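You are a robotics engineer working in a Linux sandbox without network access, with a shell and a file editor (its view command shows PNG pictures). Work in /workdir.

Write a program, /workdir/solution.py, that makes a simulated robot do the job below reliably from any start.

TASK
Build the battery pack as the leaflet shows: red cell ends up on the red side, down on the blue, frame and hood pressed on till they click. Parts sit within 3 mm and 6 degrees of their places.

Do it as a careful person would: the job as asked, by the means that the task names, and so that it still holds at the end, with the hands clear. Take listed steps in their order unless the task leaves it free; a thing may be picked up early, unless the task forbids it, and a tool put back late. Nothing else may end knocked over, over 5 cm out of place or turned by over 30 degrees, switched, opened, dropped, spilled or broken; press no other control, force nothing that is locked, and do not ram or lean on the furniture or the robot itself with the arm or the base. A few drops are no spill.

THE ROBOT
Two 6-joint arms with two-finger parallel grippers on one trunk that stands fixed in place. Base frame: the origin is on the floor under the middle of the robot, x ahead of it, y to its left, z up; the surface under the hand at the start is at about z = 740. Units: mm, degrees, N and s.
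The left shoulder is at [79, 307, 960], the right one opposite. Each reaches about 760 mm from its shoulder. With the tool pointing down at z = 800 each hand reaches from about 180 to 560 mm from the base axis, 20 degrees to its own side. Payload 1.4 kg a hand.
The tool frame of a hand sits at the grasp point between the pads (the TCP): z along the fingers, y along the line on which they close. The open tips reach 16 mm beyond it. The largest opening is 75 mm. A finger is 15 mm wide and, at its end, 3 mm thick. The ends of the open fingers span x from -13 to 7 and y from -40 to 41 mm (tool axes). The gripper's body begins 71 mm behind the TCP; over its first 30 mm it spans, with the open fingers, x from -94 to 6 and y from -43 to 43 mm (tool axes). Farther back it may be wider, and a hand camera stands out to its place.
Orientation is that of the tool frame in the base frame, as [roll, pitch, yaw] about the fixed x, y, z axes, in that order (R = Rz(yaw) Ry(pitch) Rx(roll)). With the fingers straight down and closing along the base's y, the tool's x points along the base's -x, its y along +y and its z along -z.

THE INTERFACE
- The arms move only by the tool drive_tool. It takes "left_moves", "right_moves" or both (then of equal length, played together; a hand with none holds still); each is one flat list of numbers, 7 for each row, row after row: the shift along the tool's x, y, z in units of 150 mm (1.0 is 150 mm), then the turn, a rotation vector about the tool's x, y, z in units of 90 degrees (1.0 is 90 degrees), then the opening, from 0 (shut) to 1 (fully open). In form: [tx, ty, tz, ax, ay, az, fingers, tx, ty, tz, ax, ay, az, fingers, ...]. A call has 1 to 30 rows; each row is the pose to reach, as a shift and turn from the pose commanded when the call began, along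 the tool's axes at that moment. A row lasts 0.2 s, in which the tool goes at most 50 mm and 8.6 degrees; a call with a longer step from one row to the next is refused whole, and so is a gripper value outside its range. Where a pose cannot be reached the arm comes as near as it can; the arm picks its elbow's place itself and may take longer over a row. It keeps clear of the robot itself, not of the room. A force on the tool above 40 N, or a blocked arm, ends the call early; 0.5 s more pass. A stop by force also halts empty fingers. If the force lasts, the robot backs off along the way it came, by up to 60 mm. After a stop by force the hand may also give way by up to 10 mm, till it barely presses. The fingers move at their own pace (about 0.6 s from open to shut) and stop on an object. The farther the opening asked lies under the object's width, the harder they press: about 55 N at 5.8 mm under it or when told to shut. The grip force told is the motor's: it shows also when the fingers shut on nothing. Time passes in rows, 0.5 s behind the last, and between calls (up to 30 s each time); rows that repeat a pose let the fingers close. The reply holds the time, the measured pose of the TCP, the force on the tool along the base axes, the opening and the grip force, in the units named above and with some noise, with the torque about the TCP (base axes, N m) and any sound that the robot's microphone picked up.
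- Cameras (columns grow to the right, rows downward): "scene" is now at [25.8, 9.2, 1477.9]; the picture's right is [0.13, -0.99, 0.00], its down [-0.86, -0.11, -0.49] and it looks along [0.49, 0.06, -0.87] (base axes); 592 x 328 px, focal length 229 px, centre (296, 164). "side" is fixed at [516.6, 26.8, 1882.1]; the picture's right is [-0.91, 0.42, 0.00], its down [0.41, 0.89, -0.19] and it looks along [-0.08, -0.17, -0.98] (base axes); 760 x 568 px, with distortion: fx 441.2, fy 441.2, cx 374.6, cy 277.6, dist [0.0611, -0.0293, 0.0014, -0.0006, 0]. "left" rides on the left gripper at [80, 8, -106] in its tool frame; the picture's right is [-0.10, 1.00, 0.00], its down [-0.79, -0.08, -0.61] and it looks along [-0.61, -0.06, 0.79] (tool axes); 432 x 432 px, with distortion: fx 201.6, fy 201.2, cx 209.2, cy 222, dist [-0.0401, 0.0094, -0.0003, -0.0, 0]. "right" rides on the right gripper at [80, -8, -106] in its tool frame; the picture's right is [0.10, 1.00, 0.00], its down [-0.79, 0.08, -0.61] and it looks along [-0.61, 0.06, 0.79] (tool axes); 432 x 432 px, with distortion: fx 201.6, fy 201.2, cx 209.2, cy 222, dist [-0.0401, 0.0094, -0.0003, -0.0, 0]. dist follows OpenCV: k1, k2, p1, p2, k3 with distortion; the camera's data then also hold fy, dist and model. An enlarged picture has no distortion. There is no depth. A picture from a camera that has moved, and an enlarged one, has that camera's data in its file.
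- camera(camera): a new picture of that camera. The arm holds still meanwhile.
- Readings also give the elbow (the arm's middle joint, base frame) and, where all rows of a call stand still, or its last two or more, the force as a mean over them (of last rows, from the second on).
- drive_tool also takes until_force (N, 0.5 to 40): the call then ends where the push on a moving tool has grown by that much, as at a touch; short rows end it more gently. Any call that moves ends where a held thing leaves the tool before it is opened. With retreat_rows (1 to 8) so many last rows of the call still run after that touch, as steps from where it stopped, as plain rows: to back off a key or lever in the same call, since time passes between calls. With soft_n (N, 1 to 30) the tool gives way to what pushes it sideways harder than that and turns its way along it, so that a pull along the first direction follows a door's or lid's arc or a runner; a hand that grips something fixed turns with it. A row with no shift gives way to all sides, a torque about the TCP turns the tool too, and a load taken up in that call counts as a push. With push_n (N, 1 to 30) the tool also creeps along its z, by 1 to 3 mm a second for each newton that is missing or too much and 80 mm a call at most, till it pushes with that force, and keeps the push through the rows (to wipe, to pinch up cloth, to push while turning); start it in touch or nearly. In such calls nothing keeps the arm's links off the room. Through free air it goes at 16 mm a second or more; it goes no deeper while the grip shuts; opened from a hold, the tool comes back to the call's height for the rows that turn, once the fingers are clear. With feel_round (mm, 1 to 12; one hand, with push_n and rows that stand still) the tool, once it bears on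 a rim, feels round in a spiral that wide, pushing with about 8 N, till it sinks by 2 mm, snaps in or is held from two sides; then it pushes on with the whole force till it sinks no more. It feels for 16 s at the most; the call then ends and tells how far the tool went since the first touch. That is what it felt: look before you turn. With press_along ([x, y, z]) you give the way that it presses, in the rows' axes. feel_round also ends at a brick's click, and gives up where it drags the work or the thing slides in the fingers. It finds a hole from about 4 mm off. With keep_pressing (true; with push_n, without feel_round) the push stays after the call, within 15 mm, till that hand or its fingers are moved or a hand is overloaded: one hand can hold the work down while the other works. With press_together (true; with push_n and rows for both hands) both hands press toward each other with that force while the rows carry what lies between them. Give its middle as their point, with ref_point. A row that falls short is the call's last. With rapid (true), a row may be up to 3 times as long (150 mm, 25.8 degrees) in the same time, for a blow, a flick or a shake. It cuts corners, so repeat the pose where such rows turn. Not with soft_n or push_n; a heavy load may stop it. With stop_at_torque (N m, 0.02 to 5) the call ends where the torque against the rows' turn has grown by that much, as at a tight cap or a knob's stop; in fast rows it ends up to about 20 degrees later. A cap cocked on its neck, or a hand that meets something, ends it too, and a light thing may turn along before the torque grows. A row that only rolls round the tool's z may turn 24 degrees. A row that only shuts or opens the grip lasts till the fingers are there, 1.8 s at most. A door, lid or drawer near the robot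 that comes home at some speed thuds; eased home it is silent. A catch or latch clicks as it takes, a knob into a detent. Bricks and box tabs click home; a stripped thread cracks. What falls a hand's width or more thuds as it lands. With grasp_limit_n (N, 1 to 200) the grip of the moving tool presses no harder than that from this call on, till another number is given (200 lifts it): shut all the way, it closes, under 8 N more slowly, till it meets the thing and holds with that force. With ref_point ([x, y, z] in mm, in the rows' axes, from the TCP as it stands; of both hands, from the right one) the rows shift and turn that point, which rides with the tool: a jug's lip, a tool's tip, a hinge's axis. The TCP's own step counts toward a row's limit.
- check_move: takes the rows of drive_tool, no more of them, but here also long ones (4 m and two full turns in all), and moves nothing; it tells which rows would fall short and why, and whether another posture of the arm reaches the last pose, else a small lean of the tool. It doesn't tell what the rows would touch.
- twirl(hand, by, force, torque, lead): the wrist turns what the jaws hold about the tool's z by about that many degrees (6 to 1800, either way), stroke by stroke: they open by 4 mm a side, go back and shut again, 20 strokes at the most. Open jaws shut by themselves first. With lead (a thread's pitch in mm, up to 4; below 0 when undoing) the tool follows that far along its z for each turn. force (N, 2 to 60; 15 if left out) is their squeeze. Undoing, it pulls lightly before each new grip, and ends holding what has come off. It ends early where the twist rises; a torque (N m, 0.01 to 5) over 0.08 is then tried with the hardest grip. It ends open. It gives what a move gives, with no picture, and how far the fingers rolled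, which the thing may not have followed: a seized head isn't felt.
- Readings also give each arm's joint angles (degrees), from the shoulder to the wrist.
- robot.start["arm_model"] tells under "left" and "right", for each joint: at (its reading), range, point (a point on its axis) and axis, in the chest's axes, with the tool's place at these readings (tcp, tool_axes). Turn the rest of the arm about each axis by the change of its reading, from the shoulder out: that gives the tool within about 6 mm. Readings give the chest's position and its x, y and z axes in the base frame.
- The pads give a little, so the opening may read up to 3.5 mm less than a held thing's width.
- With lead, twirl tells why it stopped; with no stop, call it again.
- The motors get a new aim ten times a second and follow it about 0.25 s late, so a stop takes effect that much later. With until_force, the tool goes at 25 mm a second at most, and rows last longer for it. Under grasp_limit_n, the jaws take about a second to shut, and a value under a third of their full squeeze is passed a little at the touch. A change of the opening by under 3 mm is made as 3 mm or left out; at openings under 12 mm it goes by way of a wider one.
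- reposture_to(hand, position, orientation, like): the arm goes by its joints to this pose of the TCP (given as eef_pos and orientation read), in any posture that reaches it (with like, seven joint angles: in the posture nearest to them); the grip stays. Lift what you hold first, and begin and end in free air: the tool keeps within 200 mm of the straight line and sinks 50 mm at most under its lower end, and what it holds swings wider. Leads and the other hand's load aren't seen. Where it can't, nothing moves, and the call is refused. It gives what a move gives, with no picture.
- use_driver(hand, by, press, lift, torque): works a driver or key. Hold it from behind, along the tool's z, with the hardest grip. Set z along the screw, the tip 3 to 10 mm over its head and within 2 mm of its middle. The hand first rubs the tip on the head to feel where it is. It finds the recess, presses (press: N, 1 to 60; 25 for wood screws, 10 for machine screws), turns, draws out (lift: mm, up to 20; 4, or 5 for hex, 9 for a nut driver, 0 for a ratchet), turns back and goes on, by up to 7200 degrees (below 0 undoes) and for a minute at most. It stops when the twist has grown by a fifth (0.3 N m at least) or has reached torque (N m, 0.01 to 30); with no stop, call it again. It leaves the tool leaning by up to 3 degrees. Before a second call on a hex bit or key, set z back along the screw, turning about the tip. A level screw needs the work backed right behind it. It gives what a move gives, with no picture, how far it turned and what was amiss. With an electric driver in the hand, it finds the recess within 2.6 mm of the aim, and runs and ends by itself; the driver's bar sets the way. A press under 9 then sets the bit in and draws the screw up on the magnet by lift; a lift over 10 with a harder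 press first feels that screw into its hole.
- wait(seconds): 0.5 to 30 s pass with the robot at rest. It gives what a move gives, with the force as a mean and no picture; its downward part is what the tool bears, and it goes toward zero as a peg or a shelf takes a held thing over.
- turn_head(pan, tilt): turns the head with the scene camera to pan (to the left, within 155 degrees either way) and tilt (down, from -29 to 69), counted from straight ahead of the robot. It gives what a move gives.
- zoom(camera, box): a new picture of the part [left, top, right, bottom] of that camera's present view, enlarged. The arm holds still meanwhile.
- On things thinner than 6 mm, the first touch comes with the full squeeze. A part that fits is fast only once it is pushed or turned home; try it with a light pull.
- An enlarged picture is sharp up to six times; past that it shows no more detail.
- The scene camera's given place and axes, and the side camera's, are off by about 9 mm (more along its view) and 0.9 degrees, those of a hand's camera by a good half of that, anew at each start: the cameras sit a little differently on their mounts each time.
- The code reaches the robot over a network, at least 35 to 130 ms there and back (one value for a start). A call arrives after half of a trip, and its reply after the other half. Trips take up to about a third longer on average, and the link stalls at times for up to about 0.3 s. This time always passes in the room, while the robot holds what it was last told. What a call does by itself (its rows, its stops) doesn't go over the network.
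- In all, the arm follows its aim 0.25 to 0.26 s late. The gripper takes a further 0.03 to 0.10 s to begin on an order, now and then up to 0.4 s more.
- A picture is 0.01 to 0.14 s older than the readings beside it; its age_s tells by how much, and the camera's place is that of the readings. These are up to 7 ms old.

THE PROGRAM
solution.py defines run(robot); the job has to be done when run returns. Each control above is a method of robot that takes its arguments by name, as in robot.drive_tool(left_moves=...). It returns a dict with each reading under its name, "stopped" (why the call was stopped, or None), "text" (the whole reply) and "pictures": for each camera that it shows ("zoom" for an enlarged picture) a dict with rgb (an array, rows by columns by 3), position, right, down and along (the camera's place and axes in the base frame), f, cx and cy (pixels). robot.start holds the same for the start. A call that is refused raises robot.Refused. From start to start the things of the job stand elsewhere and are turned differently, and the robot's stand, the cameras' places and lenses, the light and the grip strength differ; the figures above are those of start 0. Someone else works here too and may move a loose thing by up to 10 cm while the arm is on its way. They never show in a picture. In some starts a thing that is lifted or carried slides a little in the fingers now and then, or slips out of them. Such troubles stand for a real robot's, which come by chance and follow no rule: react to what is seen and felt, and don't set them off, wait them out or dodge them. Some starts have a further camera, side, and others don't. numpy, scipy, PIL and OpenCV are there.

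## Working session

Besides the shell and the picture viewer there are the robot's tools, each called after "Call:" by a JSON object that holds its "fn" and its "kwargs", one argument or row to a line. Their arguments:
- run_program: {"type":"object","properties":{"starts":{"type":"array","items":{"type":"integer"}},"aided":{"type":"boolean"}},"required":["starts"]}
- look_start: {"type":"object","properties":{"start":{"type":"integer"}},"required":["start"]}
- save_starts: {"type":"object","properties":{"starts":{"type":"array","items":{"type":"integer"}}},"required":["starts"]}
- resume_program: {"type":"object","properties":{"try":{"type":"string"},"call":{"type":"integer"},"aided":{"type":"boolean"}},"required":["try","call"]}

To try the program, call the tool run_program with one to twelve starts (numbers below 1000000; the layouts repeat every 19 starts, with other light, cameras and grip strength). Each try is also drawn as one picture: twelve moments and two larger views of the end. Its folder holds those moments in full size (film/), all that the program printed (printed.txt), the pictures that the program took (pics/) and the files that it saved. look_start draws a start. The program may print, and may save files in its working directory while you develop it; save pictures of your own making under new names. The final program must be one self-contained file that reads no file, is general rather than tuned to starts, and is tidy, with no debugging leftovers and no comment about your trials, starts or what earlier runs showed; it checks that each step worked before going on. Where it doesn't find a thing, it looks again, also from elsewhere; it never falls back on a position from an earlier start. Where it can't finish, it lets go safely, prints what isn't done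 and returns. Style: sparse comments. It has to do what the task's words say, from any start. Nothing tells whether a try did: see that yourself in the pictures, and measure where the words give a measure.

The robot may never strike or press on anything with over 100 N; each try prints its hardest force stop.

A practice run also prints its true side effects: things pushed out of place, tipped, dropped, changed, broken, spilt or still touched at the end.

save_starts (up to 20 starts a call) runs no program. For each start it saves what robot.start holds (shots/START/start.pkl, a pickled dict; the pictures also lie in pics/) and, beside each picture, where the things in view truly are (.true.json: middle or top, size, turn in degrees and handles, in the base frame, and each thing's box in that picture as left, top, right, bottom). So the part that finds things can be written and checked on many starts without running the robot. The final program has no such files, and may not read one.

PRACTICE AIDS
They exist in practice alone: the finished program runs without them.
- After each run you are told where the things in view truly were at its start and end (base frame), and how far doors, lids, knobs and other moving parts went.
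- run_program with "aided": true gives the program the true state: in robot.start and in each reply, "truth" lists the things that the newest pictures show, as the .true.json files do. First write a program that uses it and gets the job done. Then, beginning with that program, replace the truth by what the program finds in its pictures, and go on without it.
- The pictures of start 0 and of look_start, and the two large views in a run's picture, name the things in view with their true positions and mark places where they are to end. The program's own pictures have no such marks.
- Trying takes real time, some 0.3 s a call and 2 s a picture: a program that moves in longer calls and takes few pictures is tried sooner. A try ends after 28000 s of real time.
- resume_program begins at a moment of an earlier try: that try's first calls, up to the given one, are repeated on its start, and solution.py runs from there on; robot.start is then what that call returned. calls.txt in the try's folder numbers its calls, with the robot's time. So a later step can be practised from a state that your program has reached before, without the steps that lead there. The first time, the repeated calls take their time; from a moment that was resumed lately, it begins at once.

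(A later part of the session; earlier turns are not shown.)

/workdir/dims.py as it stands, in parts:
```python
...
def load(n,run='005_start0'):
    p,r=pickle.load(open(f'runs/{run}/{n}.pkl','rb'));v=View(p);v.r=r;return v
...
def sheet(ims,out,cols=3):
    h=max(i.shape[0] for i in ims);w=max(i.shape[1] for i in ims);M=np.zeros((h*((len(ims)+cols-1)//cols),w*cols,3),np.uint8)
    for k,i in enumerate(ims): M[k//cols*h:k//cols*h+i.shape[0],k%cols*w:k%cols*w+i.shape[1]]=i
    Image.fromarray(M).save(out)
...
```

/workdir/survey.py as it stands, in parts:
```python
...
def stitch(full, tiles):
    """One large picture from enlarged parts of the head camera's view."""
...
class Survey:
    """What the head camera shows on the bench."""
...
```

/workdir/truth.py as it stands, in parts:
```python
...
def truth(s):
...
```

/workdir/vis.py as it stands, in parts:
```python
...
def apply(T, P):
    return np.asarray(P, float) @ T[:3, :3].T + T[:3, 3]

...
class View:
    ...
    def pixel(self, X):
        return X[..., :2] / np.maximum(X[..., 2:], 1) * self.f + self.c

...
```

```bash
cd /workdir; cat kin.py; echo ------; cat dev.py; echo ------; cat solution.py
```

```text
import numpy as np
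from scipy.spatial.transform import Rotation as Rot
D=np.pi/180
def rx(a): c,s=np.cos(a*D),np.sin(a*D); return np.array([[1,0,0],[0,c,-s],[0,s,c]])
def ry(a): c,s=np.cos(a*D),np.sin(a*D); return np.array([[c,0,s],[0,1,0],[-s,0,c]])
def rz(a): c,s=np.cos(a*D),np.sin(a*D); return np.array([[c,-s,0],[s,c,0],[0,0,1]])
def pose(R=None,p=(0,0,0)):
    T=np.eye(4)
    if R is not None: T[:3,:3]=R
    T[:3,3]=p; return T
def inv(T): return pose(T[:3,:3].T,-T[:3,:3].T@T[:3,3])
def tool(az,tilt,roll=0): return rz(az)@ry(180-tilt)@rz(roll)
SIDE={'left':1,'right':-1}
LO=np.array([-140,-88,2,-88,-88,-118]);HI=np.array([140,118,175,88,88,118])
def fk(h,q,pts=False):
    R=rz(q[0]);p=np.array([60,300*SIDE[h],960.])+R@[20,0,0];P=[p]
    R=R@ry(q[1]);p=p+R@[0,0,264];P.append(p)
    R=R@ry(q[2]);p=p+R@[-60,0,245];P.append(p)
    R=R@ry(q[3]);p=p+R@[0,0,74];P.append(p)
    R=R@rx(q[4])@rz(q[5]);p=p+R@[44,0,166.3]
    return (pose(R,p),P) if pts else pose(R,p)
def ik(h,T):
    R=T[:3,:3];W=T[:3,3]-R@[44,0,166.3]-[60,300*SIDE[h],960]
    a=np.arctan2(W[1],W[0])/D;M=rz(-a)@R
    b=-np.arcsin(np.clip(M[1,2],-1,1))/D;p=np.arctan2(M[0,2],M[2,2])/D%360;c=np.arctan2(M[1,0],M[1,1])/D
    r=np.hypot(W[0],W[1])-20-74*np.sin(p*D);z=W[2]-74*np.cos(p*D)
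    d=np.hypot(r,z);L=252.24
    e=np.arccos(np.clip((d*d-264**2-L*L)/(2*264*L),-1,1))
    q2=(np.arctan2(r,z)-np.arctan2(L*np.sin(e),264+L*np.cos(e)))/D;q3=e/D+13.76
    q=np.array([a,q2,q3,p-q2-q3,b,c])
    return q,min(264+L-d,np.min(q-LO)*2,np.min(HI-q)*2)
def readq(r,h):
    j=r[h+'_joint angles'];s=-SIDE[h]
    return np.array([s*j[0],j[1],j[3],j[4],s*(j[5]-90),s*j[6]])
def readT(r,h): return pose(Rot.from_euler('xyz',r[h+'_orientation'],degrees=True).as_matrix(),r[h+'_eef_pos'])
------
import pickle,sys
from kin import *
np.set_printoptions(precision=2,suppress=True,linewidth=160)
LOG=open('log.txt','w')
def log(*a): print(*a,file=LOG,flush=True)
class Arm:
    def __init__(s,robot,h):
        s.robot=robot;s.h=h;s.cmd=readT(robot.start,h);s.g=robot.start[h+'_width']/75;s.g=min(s.g,1);s.r=robot.start
    def go(s,T,g=None,hold=0,step=30,**kw):
        if g is not None:s.g=g
        q,m=ik(s.h,T)
        if m<0: log('UNREACH',q,m)
        d=inv(s.cmd)@T;v=Rot.from_matrix(d[:3,:3]).as_rotvec()/D
        n=int(max(1,np.ceil(np.linalg.norm(d[:3,3])/step),np.ceil(np.linalg.norm(v)/7)))
        rows=[[*(d[:3,3]*k/n/150),*(v*k/n/90),s.g] for k in list(range(1,n+1))+[n]*hold]
        s.r=s.robot.drive_tool(**{s.h+'_moves':[float(x) for r in rows for x in r]},**kw);s.cmd=T
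        if s.r['stopped']: log('STOP',s.r['stopped'])
        return s.r
    def jump(s,T):
        s.r=s.robot.reposture_to(hand=s.h,position=[float(x) for x in T[:3,3]],orientation=[float(x) for x in Rot.from_matrix(T[:3,:3]).as_euler('xyz',degrees=True)]);s.cmd=T
    def show(s,tag=''):
        qc=ik(s.h,s.cmd)[0];T=readT(s.r,s.h);q=ik(s.h,T)[0]
        log(tag,s.r['time_s'],'dq',q-qc,'dp',T[:3,3]-s.cmd[:3,3],'F',s.r[s.h+'_ft_force'],s.r['stopped'])
def save(name,r,rd=None):
    from PIL import Image
    p=list(r['pictures'].values())[0]
    pickle.dump((p,{k:v for k,v in (rd or r).items() if k!='pictures'}),open(name+'.pkl','wb'));Image.fromarray(p['rgb']).save(name+'.png')
def proj(p,X):
    d=np.asarray(X,float)-p['position'];z=d@p['along']
    return np.stack([d@p['right']/z*p['f']+p['cx'],d@p['down']/z*p.get('fy',p['f'])+p['cy']],-1)
def zoom_at(robot,cam,full,X,rad,name,rd=None):
    H,W=full['rgb'].shape[:2]
    c=proj(full,X);r=rad*full['f']/((np.array(X)-full['position'])@full['along'])
    ry_=r;rx_=r*W/H
    x0=np.clip(c[0]-rx_,0,W-2*rx_);y0=np.clip(c[1]-ry_,0,H-2*ry_)
    z=robot.zoom(camera=cam,box=[float(max(0,x0)),float(max(0,y0)),float(min(W,x0+2*rx_)),float(min(H,y0+2*ry_))]);save(name,z,rd);return z
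def cam_in_tool(st,h):
    p=st['pictures'][h];return inv(readT(st,h))@pose(np.array([p['right'],p['down'],p['along']]).T,p['position'])
def full_cam(st,h,T):
    C=T@cam_in_tool(st,h);p=dict(st['pictures'][h]);p.update(position=C[:3,3],right=C[:3,0],down=C[:3,1],along=C[:3,2]);return p
def view_pose(X,az,dep,dist,tilt):
    R=tool(az,tilt);d=np.array([np.cos(dep*D)*np.cos(az*D),np.cos(dep*D)*np.sin(az*D),-np.sin(dep*D)])
    return pose(R,np.array(X)-d*dist-R@[80,0,-106])
------
import sys;sys.path.insert(0,'/workdir')
from dev import *
def run(robot):
    A=Arm(robot,'right');B=Arm(robot,'left');st=robot.start
    for a in (A,B):
        q=ik(a.h,a.cmd)[0];g=np.array([SIDE[a.h]*85,-10,80,75,0,0.])
        a.go(pose(a.cmd[:3,:3],a.cmd[:3,3]));a.jump(fk(a.h,g));log(fk(a.h,g)[:3,3])
    r=robot.turn_head(pan=0,tilt=55);log(list(r['pictures']))
    f=robot.camera(camera='scene')['pictures']['scene']
    uv=proj(f,[(x,y,z) for x in (160,870) for y in (-640,730) for z in (740,815)])
    lo=np.maximum(uv.min(0),0);hi=np.minimum(uv.max(0),(592,328));k=800/f['f'];w=np.array([592,328])/k
    n=np.ceil((hi-lo-6)/(w-6)).astype(int);tiles=[]
    for x in np.linspace(lo[0],hi[0]-w[0],n[0]):
        for y in np.linspace(lo[1],hi[1]-w[1],n[1]):
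            tiles.append(robot.zoom(camera='scene',box=[float(v) for v in (x,y,x+w[0],y+w[1])])['pictures']['zoom'])
    log(n,lo,hi)
    pickle.dump((f,tiles,st),open('survey.pkl','wb'))
```

```bash
cd /workdir; cat vis.py; echo ------; cat parts.py
```

```text
import cv2
from kin import *

def twist(v):
    return pose(Rot.from_rotvec(np.asarray(v[3:], float), degrees=True).as_matrix(), v[:3])

def untwist(T):
    return np.r_[T[:3, 3], Rot.from_matrix(T[:3, :3]).as_rotvec(degrees=True)]

def apply(T, P):
    return np.asarray(P, float) @ T[:3, :3].T + T[:3, 3]

class Shape:
    """Boxes and upright rods, with the edges that a picture shows of them."""
    def __init__(self):
        self.P, self.T, self.boxes, self.rods, self.tubes, self.paints = [], [], [], [], [], []

    def paint(self, colour, weight, points, normals=(0, 0, 1)):
        points = np.array(points, float)
        self.paints.append((colour, weight, points, np.broadcast_to(normals, points.shape)))

    def line(self, a, b, gap=2.5):
        a, b = np.array(a, float), np.array(b, float)
        length = np.linalg.norm(b - a)
        n = max(1, int(length / gap + .37))
        self.P += list(a + np.outer((np.arange(n) + .5) / n, b - a))
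        self.T += [(b - a) / length] * n

    def rect(self, x0, x1, y0, y1, z, gap=2.5):
        c = [(x0, y0, z), (x1, y0, z), (x1, y1, z), (x0, y1, z)]
        for i in range(4):
            self.line(c[i - 1], c[i], gap)

    def ring(self, x, y, z, r, n=24):
        for a in np.arange(n) * 2 * np.pi / n:
            self.P.append(np.array([x + r * np.cos(a), y + r * np.sin(a), z]))
            self.T.append(np.array([-np.sin(a), np.cos(a), 0]))

    def box(self, x0, x1, y0, y1, z0, z1, edges='tbv', gap=2.5):
        self.boxes.append([[min(x0, x1), min(y0, y1), z0], [max(x0, x1), max(y0, y1), z1]])
        if 't' in edges:
            self.rect(x0, x1, y0, y1, z1, gap)
        if 'b' in edges:
            self.rect(x0, x1, y0, y1, z0, gap)
        if 'v' in edges:
            for x in (x0, x1):
                for y in (y0, y1):
                    self.line((x, y, z0), (x, y, z1), gap * .7)

    def rod(self, x, y, r, z0, z1, sides=True):
        self.rods.append((x, y, r, z0, z1))
        if sides:
            self.tubes.append((x, y, r, z0, z1))

    def edges(self, eye):
        P, T = list(self.P), list(self.T)
        for x, y, r, z0, z1 in self.tubes:
            d = eye[:2] - (x, y)
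            a, b = np.arctan2(d[1], d[0]), np.arccos(min(1, r / np.hypot(*d)))
            n = int((z1 - z0) / 1.7 + .37)
            for s in (a - b, a + b):
                for k in range(n):
                    P.append((x + r * np.cos(s), y + r * np.sin(s), z0 + (z1 - z0) * (k + .5) / n))
                    T.append((0, 0, 1.))
        return np.array(P), np.array(T)

    def hides(self, eye, P, grow=-.25):
        d = P - eye
        d = np.where(np.abs(d) < 1e-9, 1e-9, d)
        end = 1 - .8 / np.linalg.norm(d, axis=1)
        out = np.zeros(len(P), bool)
        for lo, hi in self.boxes:
            a, b = (np.array(lo) - grow - eye) / d, (np.array(hi) + grow - eye) / d
            out |= np.maximum(np.minimum(a, b).max(1), 0) < np.minimum(np.maximum(a, b).min(1), end)
        A = (d[:, :2] ** 2).sum(1)
        for x, y, r, z0, z1 in self.rods:
            e = eye[:2] - (x, y)
            B = d[:, :2] @ e
            s = np.sqrt(np.maximum(B * B - A * (e @ e - (r + grow) ** 2), 0))
            a, b = (z0 - grow - eye[2]) / d[:, 2], (z1 + grow - eye[2]) / d[:, 2]
            t0 = np.maximum(np.maximum((-B - s) / A, np.minimum(a, b)), 0)
            out |= t0 < np.minimum(np.minimum((s - B) / A, np.maximum(a, b)), end)
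        return out

class View:
    def __init__(self, pic):
        self.rgb, self.f, self.c = pic['rgb'], pic['f'], np.array([pic['cx'], pic['cy']]) - .5
        u, _, v = np.linalg.svd(np.array([pic['right'], pic['down'], pic['along']]).T)
        self.cam = pose(u @ v, pic['position'])
        self.size = np.array(self.rgb.shape[1::-1])
        self.img = cv2.GaussianBlur(self.rgb.astype(np.float32), (0, 0), .9)
        self.gx = cv2.Sobel(self.img, cv2.CV_32F, 1, 0, scale=.125)
        self.gy = cv2.Sobel(self.img, cv2.CV_32F, 0, 1, scale=.125)
        self.level = cv2.GaussianBlur(self.img.mean(2), (0, 0), 2) + 25

    def colours(self, white):
        """How much each pixel looks like each colour, given the colour of the bench top."""
        r, g, b = np.moveaxis(self.img / white.astype(np.float32) + .08, 2, 0)
        s = (r + g + b) / 3

        def ramp(x, lo, hi):
            return np.clip((x - lo) / (hi - lo), 0, 1).astype(np.float32)
        grey = ramp((np.maximum(np.maximum(r, g), b) - np.minimum(np.minimum(r, g), b)) / s, .42, .28)
        tint = (b - r) / s
        return dict(red=ramp((r - 1.25 * np.maximum(g, b)) / s, .15, .5),
                    blue=ramp((b - np.maximum(r, g)) / s, .22, .5),
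                    green=ramp((g - r) / s, .25, .5) * ramp((g - b) / s, -.12, 0),
                    yellow=ramp((g - b) / s, .3, .55) * ramp((r - g) / s, 0, .15),
                    white=ramp(s, 1.35, 1.7) * grey, black=ramp(s, .75, .6) * grey,
                    clear=ramp(tint, .05, .13) * ramp(tint, .55, .4) * ramp((b - g) / s, -.01, .04),
                    bench=ramp(np.hypot(r - g, b - g) / s, .13, .08) * ramp(s, .55, .65) * ramp(s, 1.6, 1.45))

    def pixel(self, X):
        return X[..., :2] / np.maximum(X[..., 2:], 1) * self.f + self.c

    def inside(self, uv, rim=3):
        return ((uv > rim) & (uv < self.size - 1 - rim)).all(-1)

    @staticmethod
    def sample(img, uv):
        uv = uv.astype(np.float32)
        return cv2.remap(img, uv[..., 0], uv[..., 1], cv2.INTER_LINEAR, borderMode=cv2.BORDER_REPLICATE)

    def peaks(self, uv, n, reach):
        """Offsets and strengths of the edges that cross each normal."""
        s = np.arange(-reach - 1, reach + 2.)
        t = n[:, ::-1] * (-1, 1)
        at = uv[:, None] + s[None, :, None] * n[:, None]
        gx = sum(self.sample(self.gx, at + k * t[:, None]) for k in (-1.5, 0, 1.5)) / 3
        gy = sum(self.sample(self.gy, at + k * t[:, None]) for k in (-1.5, 0, 1.5)) / 3
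        g = np.linalg.norm(gx * n[:, None, :1] + gy * n[:, None, 1:], axis=2)
        across = np.linalg.norm(gx * t[:, None, :1] + gy * t[:, None, 1:], axis=2)
        a, b, c = g[:, :-2], g[:, 1:-1], g[:, 2:]
        top = (b > a) & (b >= c) & self.inside(at[:, 1:-1])
        w = (np.maximum(g - 1.5 * across - .6, 0) / self.sample(self.level, at))[:, 1:-1]
        w = top * w * w / (w * w + .045 ** 2)
        return s[1:-1] + top * .5 * (a - c) / np.minimum(a - 2 * b + c, -1e-6), w

def painted(view, maps, shape, poses):
    """How well the colours in the picture agree with the shape at each of these poses (camera frame)."""
    total = np.zeros(len(poses))
    for colour, weight, P, N in shape.paints:
        X = np.einsum('nij,mj->nmi', poses[:, :3, :3], P) + poses[:, None, :3, 3]
        facing = (np.einsum('nij,mj->nmi', poses[:, :3, :3], N) * X).sum(2) < -.15 * np.linalg.norm(X, axis=2)
        uv = view.pixel(X)
        u, v = np.moveaxis(np.clip(np.round(uv), 0, view.size - 1).astype(int), 2, 0)
        seen = facing & view.inside(uv, 0)
        total += weight * ((maps[colour][v, u] * seen).sum(1) + .2) / (seen.sum(1) + .5)
    return total

def visible(view, shape, T, others=()):
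    """Edge points of the shape at T (camera frame) that nothing hides: points, pixels, normals."""
    eye = inv(T)[:3, 3]
    P, t = shape.edges(eye)
    X = apply(T, P)
    uv = view.pixel(X)
    t = view.pixel(X + .1 * t @ T[:3, :3].T) - uv
    length = np.linalg.norm(t, axis=1)
    ok = (X[:, 2] > 20) & view.inside(uv) & (length * X[:, 2] > .025 * view.f) & ~shape.hides(eye, P)
    for other, To in others:
        ok[ok] = ~other.hides(inv(To)[:3, 3], apply(inv(To), X[ok]), .6)
    return P[ok], uv[ok], (t[ok] / length[ok, None])[:, ::-1] * (-1, 1), ok

def slopes(view, T, P, n):
    """Change of each point's offset along its normal for a twist in the shape's frame."""
    X = apply(T, P)
    g = np.c_[n, -(n * X[:, :2]).sum(1) / X[:, 2]] * view.f / X[:, 2:] @ T[:3, :3]
    return np.c_[g, np.cross(P, g) * D]

def match(off, w, guess, sigma):
    k = w * np.exp(-.5 * ((off - guess[:, None]) / sigma) ** 2)
    total = k.sum(1) + 1e-9
    return (k * off).sum(1) / total, total / (total + .15)

def refine(view, shape, T, spread, others=(), reach=(8, 4, 3), prior=None):
    """Fit the pose to the picture's edges. spread: how far (mm, degrees) it may be from the prior."""
    prior = T if prior is None else prior
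    stiff = np.diag(1 / np.square(spread))
    for r in reach:
        P, uv, n, _ = visible(view, shape, T, others)
        if len(P) < 12:
            return T, 0., stiff
        off, w = view.peaks(uv, n, r)
        J, x, x0 = slopes(view, T, P, n), np.zeros(6), untwist(inv(T) @ prior)
        for sigma in np.geomspace(r * .55, max(.8, r * .2), 6):
            target, weight = match(off, w, J @ x, sigma)
            weight = weight / (4 * sigma ** 2)
            H = (J.T * weight) @ J + stiff
            x = np.linalg.solve(H, (J.T * weight) @ target + stiff @ x0)
        T = T @ twist(x)
    return T, float(match(off, w, J @ x, 1.)[1].mean()), H

def slide(view, shape, T, span, others=(), rolls=(0,), scales=(1,)):
    """Turn the line of sight to where the shape's edges agree best with the picture."""
    P, uv, n, _ = visible(view, shape, T, others)
    if len(P) < 12:
        return T
    if not hasattr(view, 'maps'):
        view.maps = []
        for a in np.arange(8) * np.pi / 8:
            g = np.linalg.norm(view.gx * np.cos(a) + view.gy * np.sin(a), axis=2)
            across = np.linalg.norm(view.gy * np.cos(a) - view.gx * np.sin(a), axis=2)
            w = (np.maximum(g - 1.5 * across - .6, 0) / view.level).astype(np.float32)
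            w = w * w / (w * w + .045 ** 2)
            w = cv2.GaussianBlur(cv2.dilate(w, np.ones((3, 3))), (0, 0), 1.2)
            view.maps.append(w - .5 * cv2.GaussianBlur(w, (0, 0), 7))
    span = int(span)
    pad = 2 * span + 40
    maps = [np.pad(m, pad) for m in view.maps]
    kind = np.round(np.arctan2(n[:, 1], n[:, 0]) / np.pi * 8).astype(int) % 8
    mid = apply(T, P).mean(0)
    g = np.arange(-span, span + 1) / span
    bias = 1 - .1 * (g[:, None] ** 2 + g ** 2)
    best = (-1, T)
    for roll in rolls:
        for scale in scales:
            Tk = pose(p=mid * (scale - 1)) @ twist(np.r_[0, 0, 0, mid / np.linalg.norm(mid) * roll]) @ T
            at = np.clip(np.round(view.pixel(apply(Tk, P))).astype(int), -span, view.size + span) + pad - span
            total = bias * sum(maps[k][v:v + 2 * span + 1, u:u + 2 * span + 1] for (u, v), k in zip(at, kind))
            v, u = np.unravel_index(total.argmax(), total.shape)
            if total[v, u] > best[0]:
                to = mid + np.array([u - span, v - span, 0]) * mid[2] / view.f
                best = (total[v, u], pose(p=(to - mid) * scale) @ Tk)
    return best[1]
------
from vis import *

# Part frames: x across, y along, z up from the underside. The pack's frame lies on the bench, blue side at +x.
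TABLE = 740.
POCKETS = [(x, y) for x in (-13, 13) for y in (-26, 0, 26)]
PINS = [(x, y) for x in (-13, 13) for y in (-44, 44)]
STUD = 24.

def grid(xs, ys, zs):
    return np.array(np.meshgrid(xs, ys, zs, indexing='ij'), float).reshape(3, -1).T

def circle(x, y, r, zs, n=12):
    a = np.arange(n) * 2 * np.pi / n
    return np.array([(x + r * np.cos(b), y + r * np.sin(b), z) for z in zs for b in a])

def border(x, y, z):
    return np.r_[grid((-x, x), np.linspace(-y, y, 9), z), grid(np.linspace(-x, x, 5), (-y, y), z)]

def base_shape():
    s = Shape()
    s.box(-54.1, 54.1, -84.2, 84.2, 0, 10, 't', 4)
    s.box(-34.9, -28.5, -56, 56, 14.2, 33.8)
    s.box(28.5, 34.9, -56, 56, 14.2, 33.8, 'tv')
    s.box(-28.5, 28.5, -55, 55, 10, 33, '')
    s.box(-28.4, 28.4, -50, 50, 33.8, 43.7, 'tv')
    for x, y in POCKETS:
        s.ring(x, y, 43.7, 10.9, 18)
    for k in (-1, 1):
        s.rod(0, 13 * k, 5, 43.7, 71)
        s.ring(0, 13 * k, 72, 4.4, 10)
        s.line((-43.5, 64.5 * k, 19.5), (43.5, 64.5 * k, 19.5), 4)
        s.box(-43.5, 43.5, 57 * k, 64.5 * k, 10, 19.5, '')
        for j in (-16, 16):
            s.box(36 * k, 43.5 * k, j, j * 4.03, 10, 19.5, '')
            s.line((43.5 * k, j, 19.5), (43.5 * k, j * 4.03, 19.5), 4)
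            s.line((43.5 * k, j, 19.5), (36 * k, j, 19.5))
            s.line((43.5 * k, j, 19.5), (43.5 * k, j, 10))
    s.paint('black', .5, grid(range(-24, 25, 8), range(-45, 46, 9), 44))
    s.paint('red', .5, grid((-34, -31), range(-52, 53, 8), 33.8))
    s.paint('red', -.3, border(47, 70, 12))
    return s

def cell_shape():
    s = Shape()
    s.rod(0, 0, 10.55, 1, 69)
    for z, r, n in ((.1, 9.9, 24), (0, 8.7, 16), (55.7, 10.55, 28), (63.9, 10.55, 28), (69.9, 9.8, 24), (70, 4.6, 10)):
        s.ring(0, 0, z, r, n)
    side = circle(0, 0, 10.5, range(4, 53, 6))
    s.paint('green', .7, side, side * (1, 1, 0) / 10.5)
    s.paint('red', .3, circle(0, 0, 7.5, [70]))
    s.paint('green', -.3, circle(0, 0, 5, [0]), (0, 0, -1))
    s.paint('green', -.2, circle(0, 0, 7.5, [70]))
    return s

def frame_shape():
    s = Shape()
    s.box(-28.5, 28.5, -50, 50, 0, 12)
    for x, y in POCKETS:
        s.ring(x, y, 12, 12.3, 20)
    for x, y in PINS:
        s.rod(x, y, 2, 12, 18)
        s.ring(x, y, 19, 1.2, 6)
    s.paint('white', 1, np.r_[border(26, 47, 12), grid(0, (-40, -13, 13, 40), 12)])
    s.paint('white', -.5, border(39, 60, 6))
    s.paint('white', -.5, [(x, y, 6) for x, y in POCKETS])
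    return s

def bar_shape(colour, r):
    s = Shape()
    s.box(-10, 10, -49.5, 49.5, 0, 8)
    s.rect(-4.1, 4.1, -35.6, 35.6, 8)
    for y in (-44, 44):
        s.ring(0, y, 8, 2.9, 10)
    s.rod(0, STUD, r, 8, 26.5)
    s.ring(0, STUD, 28, r - 1.5, 14)
    s.ring(0, STUD, 26.5, r, 14)
    s.paint(colour, 1, border(7.5, 47, 8))
    s.paint(colour, -.7, border(18, 58, 4))
    s.paint('yellow', .15, [(0, STUD, z) for z in (16, 20, 24, 28)])
    return s

def board_shape():
    s = Shape()
    s.box(-24, 24, -36, 36, 0, 3)
    s.box(-10.9, 10.9, -6.8, 6.8, 3, 18.8, gap=2)
    s.rect(-8, 8, -4, 4, 18.8, 2)
    for x, y, r, colour in ((-13, STUD, 7.5, 'red'), (13, -STUD, 6, 'blue')):
        s.ring(x, y, 3, r, 16)
        s.ring(x, y, 3, r + 2.9, 20)
        s.paint(colour, .2, circle(x, y, r + 1.5, [3]))
    s.paint('green', .7, border(22, 34, 3))
    s.paint('green', -.6, border(30, 42, 2))
    s.paint('white', .1, border(9.5, 5.5, 18.8))
    return s

def hood_shape():
    s = Shape()
    s.box(-32.5, 32.5, -54, 54, 0, 83, gap=3)
    s.box(-5, 5, -20.2, 20.2, 83, 99, gap=2)
    s.walls = s.boxes[1:] + [[[-32.5, -54, 80.5], [32.5, 54, 83]]]
    s.walls += [[[x, -54, 0], [x + 2.5, 54, 83]] for x in (-32.5, 30)]
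    s.walls += [[[-32.5, y, 0], [32.5, y + 2.5, 83]] for y in (-54, 51.5)]
    for k in (-1, 1):
        s.paint('clear', .4, grid(31 * k, np.linspace(-50, 50, 7), np.linspace(4, 79, 5)), (k, 0, 0))
        s.paint('clear', .2, grid(np.linspace(-29, 29, 5), 52 * k, np.linspace(4, 79, 5)), (0, k, 0))
    s.paint('black', .2, grid(0, range(-16, 17, 4), 98))
    s.paint('black', -.2, grid(0, range(-16, 17, 4), -15), (0, 0, -1))
    return s

def holder_shape():
    s = Shape()
    s.box(-50, 50, -75, 75, 0, 22, gap=4)
    s.paint('yellow', 1, np.r_[border(47, 72, 22), border(8, 65, 22)])
    s.paint('yellow', -.7, border(66, 90, 11))
    return s

SHAPES = dict(base=base_shape(), cell=cell_shape(), frame=frame_shape(), red=bar_shape('red', 6),
              blue=bar_shape('blue', 4.5), board=board_shape(), hood=hood_shape(), holder=holder_shape())

class Thing:
    def __init__(self, kind, T, shape=None):
        self.kind, self.T, self.shape = kind, T, shape or SHAPES[kind]
```

```bash
cd /workdir; cat survey.py; echo ------; cat ts.py; echo -----; cat truth.py; echo ----; cat dims.py; cat mont.py
```

```text
from parts import *

def stitch(full, tiles):
    """One large picture from enlarged parts of the head camera's view."""
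    f = tiles[0]['f']
    k = f / full['f']
    size = np.round(np.array(full['rgb'].shape[1::-1]) * k).astype(int)
    out = cv2.resize(full['rgb'], tuple(size), interpolation=cv2.INTER_LINEAR).astype(np.float32)
    coarse = out.copy()
    cx, cy = full['cx'] * k, full['cy'] * k
    for t in tiles:
        s = f / t['f']
        M = np.array([[s, 0, cx - t['cx'] * s], [0, s, cy - t['cy'] * s]])
        part = cv2.warpAffine(t['rgb'].astype(np.float32), M, tuple(size), borderValue=(-1e4,) * 3)
        ok = part[..., 0] >= 0
        out[ok] = part[ok] * np.median((coarse[ok] + 1) / (part[ok] + 1), axis=0)
    return dict(full, rgb=np.clip(out, 0, 255).astype(np.uint8), f=f, cx=cx, cy=cy)

def turned(xy, yaws, rest):
    poses = np.array([pose(rz(a), (0, 0, TABLE)) @ rest for a in yaws])
    poses = np.repeat(poses[None], len(xy), 0)
    poses[..., :2, 3] += np.asarray(xy)[:, None]
    return poses.reshape(-1, 4, 4)

def loose(T, shift, yaw, firm=.3):
    """Spread of a pose that may slide and turn on the bench, in the thing's own axes."""
    up = np.abs(T[2, :3]) > .7
    return np.r_[np.where(up, firm, shift), np.where(up, yaw, firm)]

class Survey:
    """What the head camera shows on the bench."""
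    STEP = 4.

    def __init__(self, view):
        self.view, self.eye = view, inv(view.cam)
        self.xs, self.ys = np.arange(170, 900, self.STEP), np.arange(-760, 800, self.STEP)
        self.xy = grid(self.xs, self.ys, 0)[:, :2].reshape(len(self.xs), -1, 2)
        self.white = np.median(self.plan(view.img, 0)[15:100, 90:290].reshape(-1, 3), axis=0)
        self.maps = view.colours(self.white)
        bench = cv2.morphologyEx((self.plan(self.maps['bench'], 0) > .5).astype(np.uint8), cv2.MORPH_OPEN, np.ones((5, 5)))
        _, label = cv2.connectedComponents(bench, connectivity=4)
        self.bare = label == np.bincount(label[label > 0]).argmax()
        self.walls = self.find_leaflet() + self.find_bins()
        hull = cv2.convexHull(cv2.findNonZero(self.bare.astype(np.uint8)))
        self.bench = cv2.fillConvexPoly(np.zeros(bench.shape, np.uint8), hull, 1) > 0
        for wall in self.walls:
            self.bench &= ~self.covered(wall, 0)

    def plan(self, img, z):
        X = np.dstack([self.xy, np.full(self.xy.shape[:2], TABLE + z)])
        uv = self.view.pixel(apply(self.eye, X))
        return (self.view.sample(img, uv).T * self.view.inside(uv, 0).T).T

    def covered(self, thing, z):
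        X = np.c_[self.xy.reshape(-1, 2), np.full(self.xy[..., 0].size, TABLE + z)]
        back = inv(thing.T)
        return thing.shape.hides(apply(back, self.view.cam[:3, 3]), apply(back, X), 2).reshape(self.xy.shape[:2])

    def blobs(self, colour, least):
        mask = cv2.morphologyEx((self.plan(self.maps[colour], 0) > .4).astype(np.uint8), cv2.MORPH_CLOSE, np.ones((3, 3)))
        n, label, stats, _ = cv2.connectedComponentsWithStats(mask)
        return [self.xy[label == i] for i in range(1, n) if stats[i, 4] * self.STEP ** 2 > least]

    def find_leaflet(self):
        found = [b for b in self.blobs('white', 7000) if b[:, 0].max() > 880 and abs(b[:, 1].mean()) < 450]
        if not found:
            return []
        b = max(found, key=len)
        foot = np.array([(b[b[:, 1] == y, 0].min(), y) for y in np.unique(b[:, 1])])
        slope, x0 = max(((s, x - s * y) for s in np.arange(-.3, .3, .01) for x, y in foot[::6]),
                        key=lambda c: (np.abs(foot[:, 0] - c[0] * foot[:, 1] - c[1]) < 5).sum())
        y = foot[np.abs(foot[:, 0] - slope * foot[:, 1] - x0) < 7, 1]
        s = Shape()
        s.box(0, 200, -np.ptp(y) / 2 - 4, np.ptp(y) / 2 + 4, -10, 300, '')
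        mid = (y.min() + y.max()) / 2
        return [Thing('wall', pose(rz(-np.arctan(slope) / D) @ ry(24), (x0 + slope * mid, mid, TABLE)), s)]

    def find_bins(self):
        walls = []
        for side in (-1, 1):
            found = [b for b in self.blobs('blue', 4000) if side * b[:, 1].mean() > 250]
            if found:
                b = np.vstack(found)
                x, y = np.percentile(b[:, 0], .5) - 4, side * (np.percentile(side * b[:, 1], 1) - 4)
                s = Shape()
                for back, top in ((0, 85), (20, 175), (120, 240)):
                    s.box(0, 500, side * back, side * 350, 0, top, '')
                walls.append(Thing('wall', pose(None, (x, y, TABLE)), s))
        return walls

    def search(self, kind, rest, colour, size, yaws, least, taken, count=1):
        """The best places for one way that a part can rest."""
        shape, found = SHAPES[kind], []
        mid = rest[:3, :3] @ (np.mean(shape.boxes[0], 0) if shape.boxes else (0, 0, 35)) + rest[:3, 3]
        rest = pose(None, (-mid[0], -mid[1], 0)) @ rest
        k = int(size / self.STEP) | 1
        dense = cv2.blur(self.plan(self.maps[colour], mid[2]), (k, k)) * self.bench
        for other in taken:
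            dense = dense * ~self.covered(other, mid[2])
        peak = (dense > .08) & (dense > .8 * cv2.dilate(dense, np.ones((k, k))))
        xy = self.xy[peak][np.argsort(-dense[peak])[:1500]]
        if not len(xy):
            return []
        poses = turned(xy, yaws, rest)
        score = painted(self.view, self.maps, shape, self.eye @ poses)
        spots = np.repeat(xy, len(yaws), 0)
        while len(found) < count and score.max() > least:
            i = score.argmax()
            near = np.linalg.norm(spots - spots[i], axis=1) < size * .7
            tries = [i]
            if kind == 'hood':
                a = np.arange(len(score)) % len(yaws)
                tries = [np.where(near & (a // 3 == j), score, -1).argmax() for j in range(len(yaws) // 3)]
            fits = []
            for j in tries:
                T = self.eye @ poses[j]
                if kind == 'hood':
                    T = slide(self.view, shape, T, 14)
                T, q, _ = refine(self.view, shape, T, loose(poses[j], 6, 6), reach=(6, 4, 3), prior=self.eye @ poses[j] @ pose(
                    None, (inv(poses[j]) @ self.view.cam @ T)[:3, 3] * (np.abs(poses[j][2, :3]) < .7)))
                fits.append((q + painted(self.view, self.maps, shape, T[None])[0], q, T))
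            total, q, T = max(fits, key=lambda c: c[0])
            found.append(Thing(kind, self.view.cam @ T))
            found[-1].score = (score[i], q)
            score[near] = -1
        return found

    def find_base(self):
        return self.search('base', pose(), 'black', 60, range(-180, 180, 6), .6, [])

    def find_parts(self, taken):
        turns = range(0, 360, 6)
        found = self.search('holder', pose(), 'yellow', 90, range(0, 180, 4), .55, [])
        found += self.search('cell', pose(), 'green', 20, [0], .6, [], 6)
        found += self.search('cell', pose(rx(180), (0, 0, 74)), 'green', 20, [0], .6, [], 6)
        found += self.search('frame', pose(), 'white', 60, range(0, 180, 4), .5, taken)
        found += self.search('board', pose(), 'green', 50, turns, .45, taken)
        for bar in ('red', 'blue'):
            found += self.search(bar, pose(), bar, 50, range(0, 360, 4), .55, taken)
        found += self.search('hood', pose(ry(90), (0, 0, 32.5)), 'clear', 70, range(0, 360, 10), .5, taken)
        return found
------
from survey import *
from truth import truth
import pickle,sys,time,glob
from dims import sheet,draw
ims=[]
for fn in sys.argv[1:]:
    s=int(fn.split('start')[1].split('/')[0]);f,tiles,st=pickle.load(open(fn+'/survey.pkl','rb'));t0=time.time()
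    S=Survey(View(stitch(f,tiles)));b=S.find_base();found=b+S.find_parts(b);tr=truth(s);out=[]
    d0=b[0].T[:2,3]-[t for t in tr if t.kind=='base'][0].T[:2,3] if b else 0
    for t in found:
        c=min([u for u in tr if u.kind==t.kind],key=lambda u:np.linalg.norm(u.T[:3,3]-t.T[:3,3]));e=np.linalg.norm(t.T[:2,3]-c.T[:2,3]-d0)
        a=Rot.from_matrix(t.T[:3,:3]@c.T[:3,:3].T).magnitude()/D
        if t.kind in('frame','holder'):a=min(a,180-a)
        out.append(f"{t.kind[:2]}{'!!' if e>9 or a>4 else ''}:{e:.0f}/{a:.0f}({t.score[0]*10:.0f},{t.score[1]*10:.0f})")
    print(s,len(found),'%.0fs'%(time.time()-t0),np.round(d0),' '.join(out),[np.round(w.T[:2,3]).tolist() for w in S.walls])
    im=S.plan(S.view.img,0).astype(np.uint8);im[~S.bench]//=2;im[S.bare,2]=160;ims.append(im[::-1,::-1])
sheet(ims,'/tmp/a.png',4)
-----
import json,glob
from parts import *
BASES={0:(580,-40),1:(580,10),2:(580,-90),3:(630,-140),4:(630,60),5:(680,60),6:(630,60),7:(630,-40),8:(680,-40),9:(630,160),10:(680,-40),11:(630,-90),12:(580,-40),13:(630,-140),14:(630,160),15:(630,60),16:(580,-40),17:(630,10),18:(630,60)}
def conv(t):
    n,c,y=t['name'],t['centre'],t['yaw'];p=(c[0],c[1],740)
    if 'cell' in n and 'holder' not in n: return Thing('cell',pose(rx(180),(c[0],c[1],814)) if t['tilt']>90 else pose(None,p))
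    for k,kind,a in (('holder','holder',90),('frame','frame',90),('red bus','red',90),('blue bus','blue',-90),('board','board',90)):
        if k in n: return Thing(kind,pose(rz(y+a),p))
    if 'hood' in n: return Thing('hood',pose(rz(y-90)@ry(90),(c[0],c[1],772.5))@pose(None,(0,0,-49.5)))
def truth(s):
    seen={}
    for f in sorted(glob.glob(f'/workdir/shots/{s%19}/pics/*.true.json')):
        for t in json.load(open(f))['things']: seen[(t['name'],tuple(t['centre']))]=t
    out=[x for x in map(conv,seen.values()) if x]+[Thing('base',pose(None,(*BASES[s%19],740)))]
    if not any(t.kind=='holder' for t in out):
        c=[t for t in seen.values() if 'cell' in t['name'] and t['tilt']>90];m=np.mean([t['centre'] for t in c],0);R=rz(c[0]['yaw']+90)
        out.append(Thing('holder',pose(R,(m[0],m[1],740))@pose(None,(-8.3,0,0))))
    return out
----
from vis import *
import pickle,sys
from PIL import Image
np.set_printoptions(precision=2,suppress=True,linewidth=160)
def base(d):
    s=Shape()
    s.box(-d['px'],d['px'],-d['py'],d['py'],0,d['pz'],'t')
    s.box(-d['rx'],-d['ri'],-d['ry'],d['ry'],d['r0'],d['rz'])
    s.box(d['ri'],d['rx'],-d['ry'],d['ry'],d['r0'],d['rz'],'tv')
    s.box(-d['ri'],d['ri'],-55,55,10,d['rz']-1,'')
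    s.box(-d['ux'],d['ux'],-d['uy'],d['uy'],d['rz'],d['uz'],'tv')
    for k in (-1,1):
        s.rod(0,k*d['qy'],d['qr'],d['uz'],d['qz']-1);s.ring(0,k*d['qy'],d['qz'],d['qr']-.6,12)
        for j in (-1,0,1): s.ring(k*d['hx'],j*d['hy'],d['uz'],d['hr'])
        for j in (-1,1):
            s.box(k*d['wi'],k*d['wx'],j*d['wg'],j*d['wy'],d['pz'],d['wz'],'')
            s.line((k*d['wx'],j*d['wg'],d['wz']),(k*d['wx'],j*d['wy'],d['wz']))
            s.line((k*d['wx'],j*d['wg'],d['wz']),(k*d['wi'],j*d['wg'],d['wz']))
            s.line((k*d['wx'],j*d['wg'],d['wz']),(k*d['wx'],j*d['wg'],d['pz']))
        s.line((-d['wx'],k*d['wy'],d['wz']),(d['wx'],k*d['wy'],d['wz']))
        s.box(-d['wx'],d['wx'],k*57,k*d['wy'],d['pz'],d['wz'],'')
    return s
BASE=dict(px=54.1,py=84.2,pz=10,rx=34.9,ri=28.5,ry=56,r0=14.2,rz=33.8,ux=28.4,uy=50,uz=43.7,qy=13,qr=5,qz=72,hx=13.1,hy=26.1,hr=10.9,wi=36,wx=43.5,wg=16,wy=64.5,wz=19.5)
def frame(d):
    s=Shape();s.box(-d['x'],d['x'],-d['y'],d['y'],0,d['z'])
    for k in (-1,1):
        for j in (-1,0,1): s.ring(k*d['hx'],j*d['hy'],d['z'],d['hr'])
        for j in (-1,1): s.rod(k*d['qx'],j*d['qy'],d['qr'],d['z'],d['qz']-1);s.ring(k*d['qx'],j*d['qy'],d['qz'],d['qr']-.8,8)
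    return s
FRAME=dict(x=28.5,y=50,z=10,hx=13,hy=26,hr=11.8,qx=13,qy=44,qr=2,qz=19)
def bar(d):
    s=Shape();s.box(-d['x'],d['x'],-d['y'],d['y'],0,d['z'])
    s.rect(-d['sx'],d['sx'],-d['sy'],d['sy'],d['z'])
    for j in (-1,1): s.ring(0,j*d['hy'],d['z'],d['hr'],12)
    s.rod(0,d['qy'],d['qr'],d['z'],d['qz']-d['c']);s.ring(0,d['qy'],d['qz'],d['qr']-d['c'],16);s.ring(0,d['qy'],d['qz']-d['c'],d['qr'],16)
    return s
RED=dict(x=10,y=49.5,z=8,sx=4,sy=36,hy=44,hr=3,qy=23,qr=5.5,qz=28,c=1.3);BLUE=dict(RED,qr=4)
def board(d):
    s=Shape();s.box(-d['x'],d['x'],-d['y'],d['y'],0,d['z'])
    s.box(-d['cx'],d['cx'],-d['cy'],d['cy'],d['z'],d['cz']);s.rect(-d['kx'],d['kx'],-d['ky'],d['ky'],d['cz'])
    for r in ('ro','ri'): s.ring(-d['rx'],d['ry'],d['z'],d[r])
    for r in ('bo','bi'): s.ring(d['bx'],-d['by'],d['z'],d[r])
    return s
BOARD=dict(x=24,y=36,z=3,cx=10,cy=7,cz=19,kx=7.5,ky=4,rx=13,ry=24,bx=13,by=24,ro=10,ri=7.5,bo=8.5,bi=6)
def cell(d):
    s=Shape();s.rod(0,0,d['r'],1,69);s.ring(0,0,0.5,d['r']-.2);s.ring(0,0,d['a'],d['r']);s.ring(0,0,d['b'],d['r']);s.ring(0,0,d['z'],d['t']);s.ring(0,0,d['z'],d['k'],12)
    return s
CELL=dict(r=10.5,a=58,b=64,z=70,t=9.8,k=4)
def hood(d):
    s=Shape();s.rect(-d['x'],d['x'],-d['y'],d['y'],0);s.rect(-d['xi'],d['xi'],-d['yi'],d['yi'],0)
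    s.box(-d['x'],d['x'],-d['y'],d['y'],0,d['z'],'tv');s.box(-d['hx'],d['hx'],-d['hy'],d['hy'],d['z'],d['hz']);s.boxes=[]
    return s
HOOD=dict(x=32.5,y=54,xi=30,yi=51.5,z=85,hx=6,hy=22,hz=99)
def load(n,run='005_start0'):
    p,r=pickle.load(open(f'runs/{run}/{n}.pkl','rb'));v=View(p);v.r=r;return v
def draw(v,items,k=1.5):
    im=cv2.resize((255*(v.rgb/255.)**.7).astype(np.uint8),None,fx=k,fy=k,interpolation=cv2.INTER_CUBIC)
    for s,T,*o in items:
        P,uv,n,_=visible(v,s,T,*o)
        for u in uv: cv2.circle(im,tuple(np.round(((u+.5)*k-.5)*8).astype(int)),6,(255,0,255),-1,cv2.LINE_AA,3)
    return im
def sheet(ims,out,cols=3):
    h=max(i.shape[0] for i in ims);w=max(i.shape[1] for i in ims);M=np.zeros((h*((len(ims)+cols-1)//cols),w*cols,3),np.uint8)
    for k,i in enumerate(ims): M[k//cols*h:k//cols*h+i.shape[0],k%cols*w:k%cols*w+i.shape[1]]=i
    Image.fromarray(M).save(out)
def bundle(make,d,views,Ts,fixed,reach=(10,8,6,5,4,3,3)):
    d=dict(d);keys=[k for k in d if k not in fixed];d0=np.array([d[k] for k in keys],float);m=len(keys)
    for r in reach:
        s=make(d);ss=[make(dict(d,**{k:d[k]+1e-3})) for k in keys];Js=[];offs=[];ws=[]
        for i,(v,T) in enumerate(zip(views,Ts)):
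            P,uv,n,ok=visible(v,s,T);off,w=v.peaks(uv,n,r);J=np.zeros((len(P),m+6*len(views)));J[:,m+6*i:m+6*i+6]=slopes(v,T,P,n)
            for j,t in enumerate(ss): J[:,j]=((v.pixel(apply(T,t.edges(inv(T)[:3,3])[0][ok]))-uv)*n).sum(1)*1e3
            Js.append(J);offs.append(off);ws.append(w)
        J=np.vstack(Js);off=np.vstack(offs);w=np.vstack(ws);x=np.zeros(J.shape[1]);S=np.r_[np.ones(m)*.3,np.ones(6*len(views))*.01]
        for sg in np.geomspace(r*.55,max(.8,r*.2),8):
            t,wt=match(off,w,J@x,sg);wt=wt/sg**2;x=np.linalg.solve((J.T*wt)@J+np.diag(S),(J.T*wt)@t)
        for j,k in enumerate(keys): d[k]+=x[j]
        Ts=[T@twist(x[m+6*i:m+6*i+6]) for i,T in enumerate(Ts)]
    print(make.__name__,{k:round(float(x),2) for k,x in d.items()},'q',match(off,w,J@x,1.)[1].mean() if 0 else '')
    return d,Ts
def job(make,d,names,W,fixed,run='005_start0'):
    vs=[load(n,run) for n in names];s=make(d);Ts=[]
    for v in vs:
        T=slide(v,s,inv(v.cam)@W,60,rolls=(-6,-4,-2,0,2,4,6),scales=(.92,.96,1,1.04,1.08));Ts.append(refine(v,s,T,[9,9,9,5,5,5],reach=(12,8,6))[0])
    d,Ts=bundle(make,d,vs,Ts,fixed)
    for n,v,T in zip(names,vs,Ts):
        C=W@inv(T);print('  ',n,'true-read cam',C[:3,3]-v.cam[:3,3],Rot.from_matrix(C[:3,:3]@v.cam[:3,:3].T).as_rotvec(degrees=True))
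    return [draw(v,[(make(d),T)],1.25) for v,T in zip(vs,Ts)]
if __name__=='__main__':
    ims=job(base,BASE,'base1 base2 base3 base4 base5 lbase0 lbase1 lbase2'.split(),pose(None,(580,-40,740)),['ry','qz'])
    sheet(ims[:6],'/tmp/a.png')
import sys
from PIL import Image
def mont(files,out,cols=2,scale=1.0):
    ims=[Image.open(f).convert('RGB') for f in files]
    ims=[i.resize((int(i.width*scale),int(i.height*scale)),Image.LANCZOS) for i in ims]
    w=max(i.width for i in ims);h=max(i.height for i in ims)
    rows=(len(ims)+cols-1)//cols
    M=Image.new('RGB',(w*cols,h*rows))
    for k,i in enumerate(ims): M.paste(i,((k%cols)*w,(k//cols)*h))
    M.save(out)
if __name__=='__main__':
    mont(sys.argv[4:],sys.argv[1],int(sys.argv[2]),float(sys.argv[3]))
```

View /workdir/start0/pics/000_scene.png

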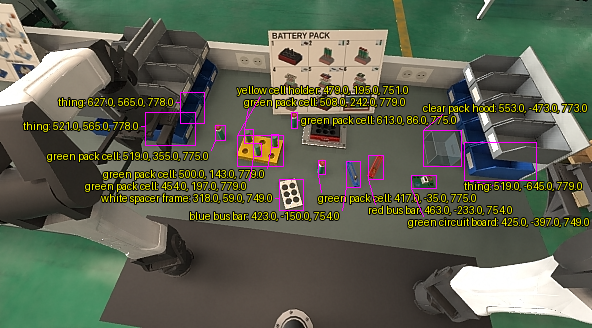

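```bash
cd /workdir; cat > d5.py <<'E'
from survey import *
from truth import truth
import pickle,sys
from dims import sheet,draw
ims=[]
for s in (19,22,25,28):
    f,tiles,st=pickle.load(open(f'runs/006_start{s}/survey.pkl','rb'))
    S=Survey(View(stitch(f,tiles)));tr=truth(s);v=S.view
    print(s,S.white,v.size)
    b=[t for t in tr if t.kind=='base'][0]
    c=v.pixel(apply(S.eye,b.T[:3,3]+[0,0,30])).astype(int)
    sl=np.s_[c[1]-70:c[1]+70,c[0]-110:c[0]+110]
    ims.append(cv2.resize(v.rgb[sl],None,fx=2,fy=2,interpolation=cv2.INTER_CUBIC))
    m=np.dstack([S.maps['red'],S.maps['black'],S.maps['green']])
    ims.append(cv2.resize((m[sl]*255).astype(np.uint8),None,fx=2,fy=2))
    b=[t for t in tr if t.kind=='holder'][0]
    c=v.pixel(apply(S.eye,b.T[:3,3]+[0,0,30])).astype(int)
    sl=np.s_[c[1]-70:c[1]+70,c[0]-110:c[0]+110]
    ims.append(cv2.resize(v.rgb[sl],None,fx=2,fy=2,interpolation=cv2.INTER_CUBIC))
    m=np.dstack([S.maps['red'],S.maps['green'],S.maps['black']])
    ims.append(cv2.resize((m[sl]*255).astype(np.uint8),None,fx=2,fy=2))
sheet(ims,'/tmp/a.png',4)
E
python3 d5.py
```

```text
19 [84.59 88.62 77.32] [2124 1177]
22 [ 98.45 100.21  90.63] [2020 1119]
25 [108.72 111.13  98.01] [1760  975]
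28 [ 95.32 102.64  95.43] [2031 1125]
```

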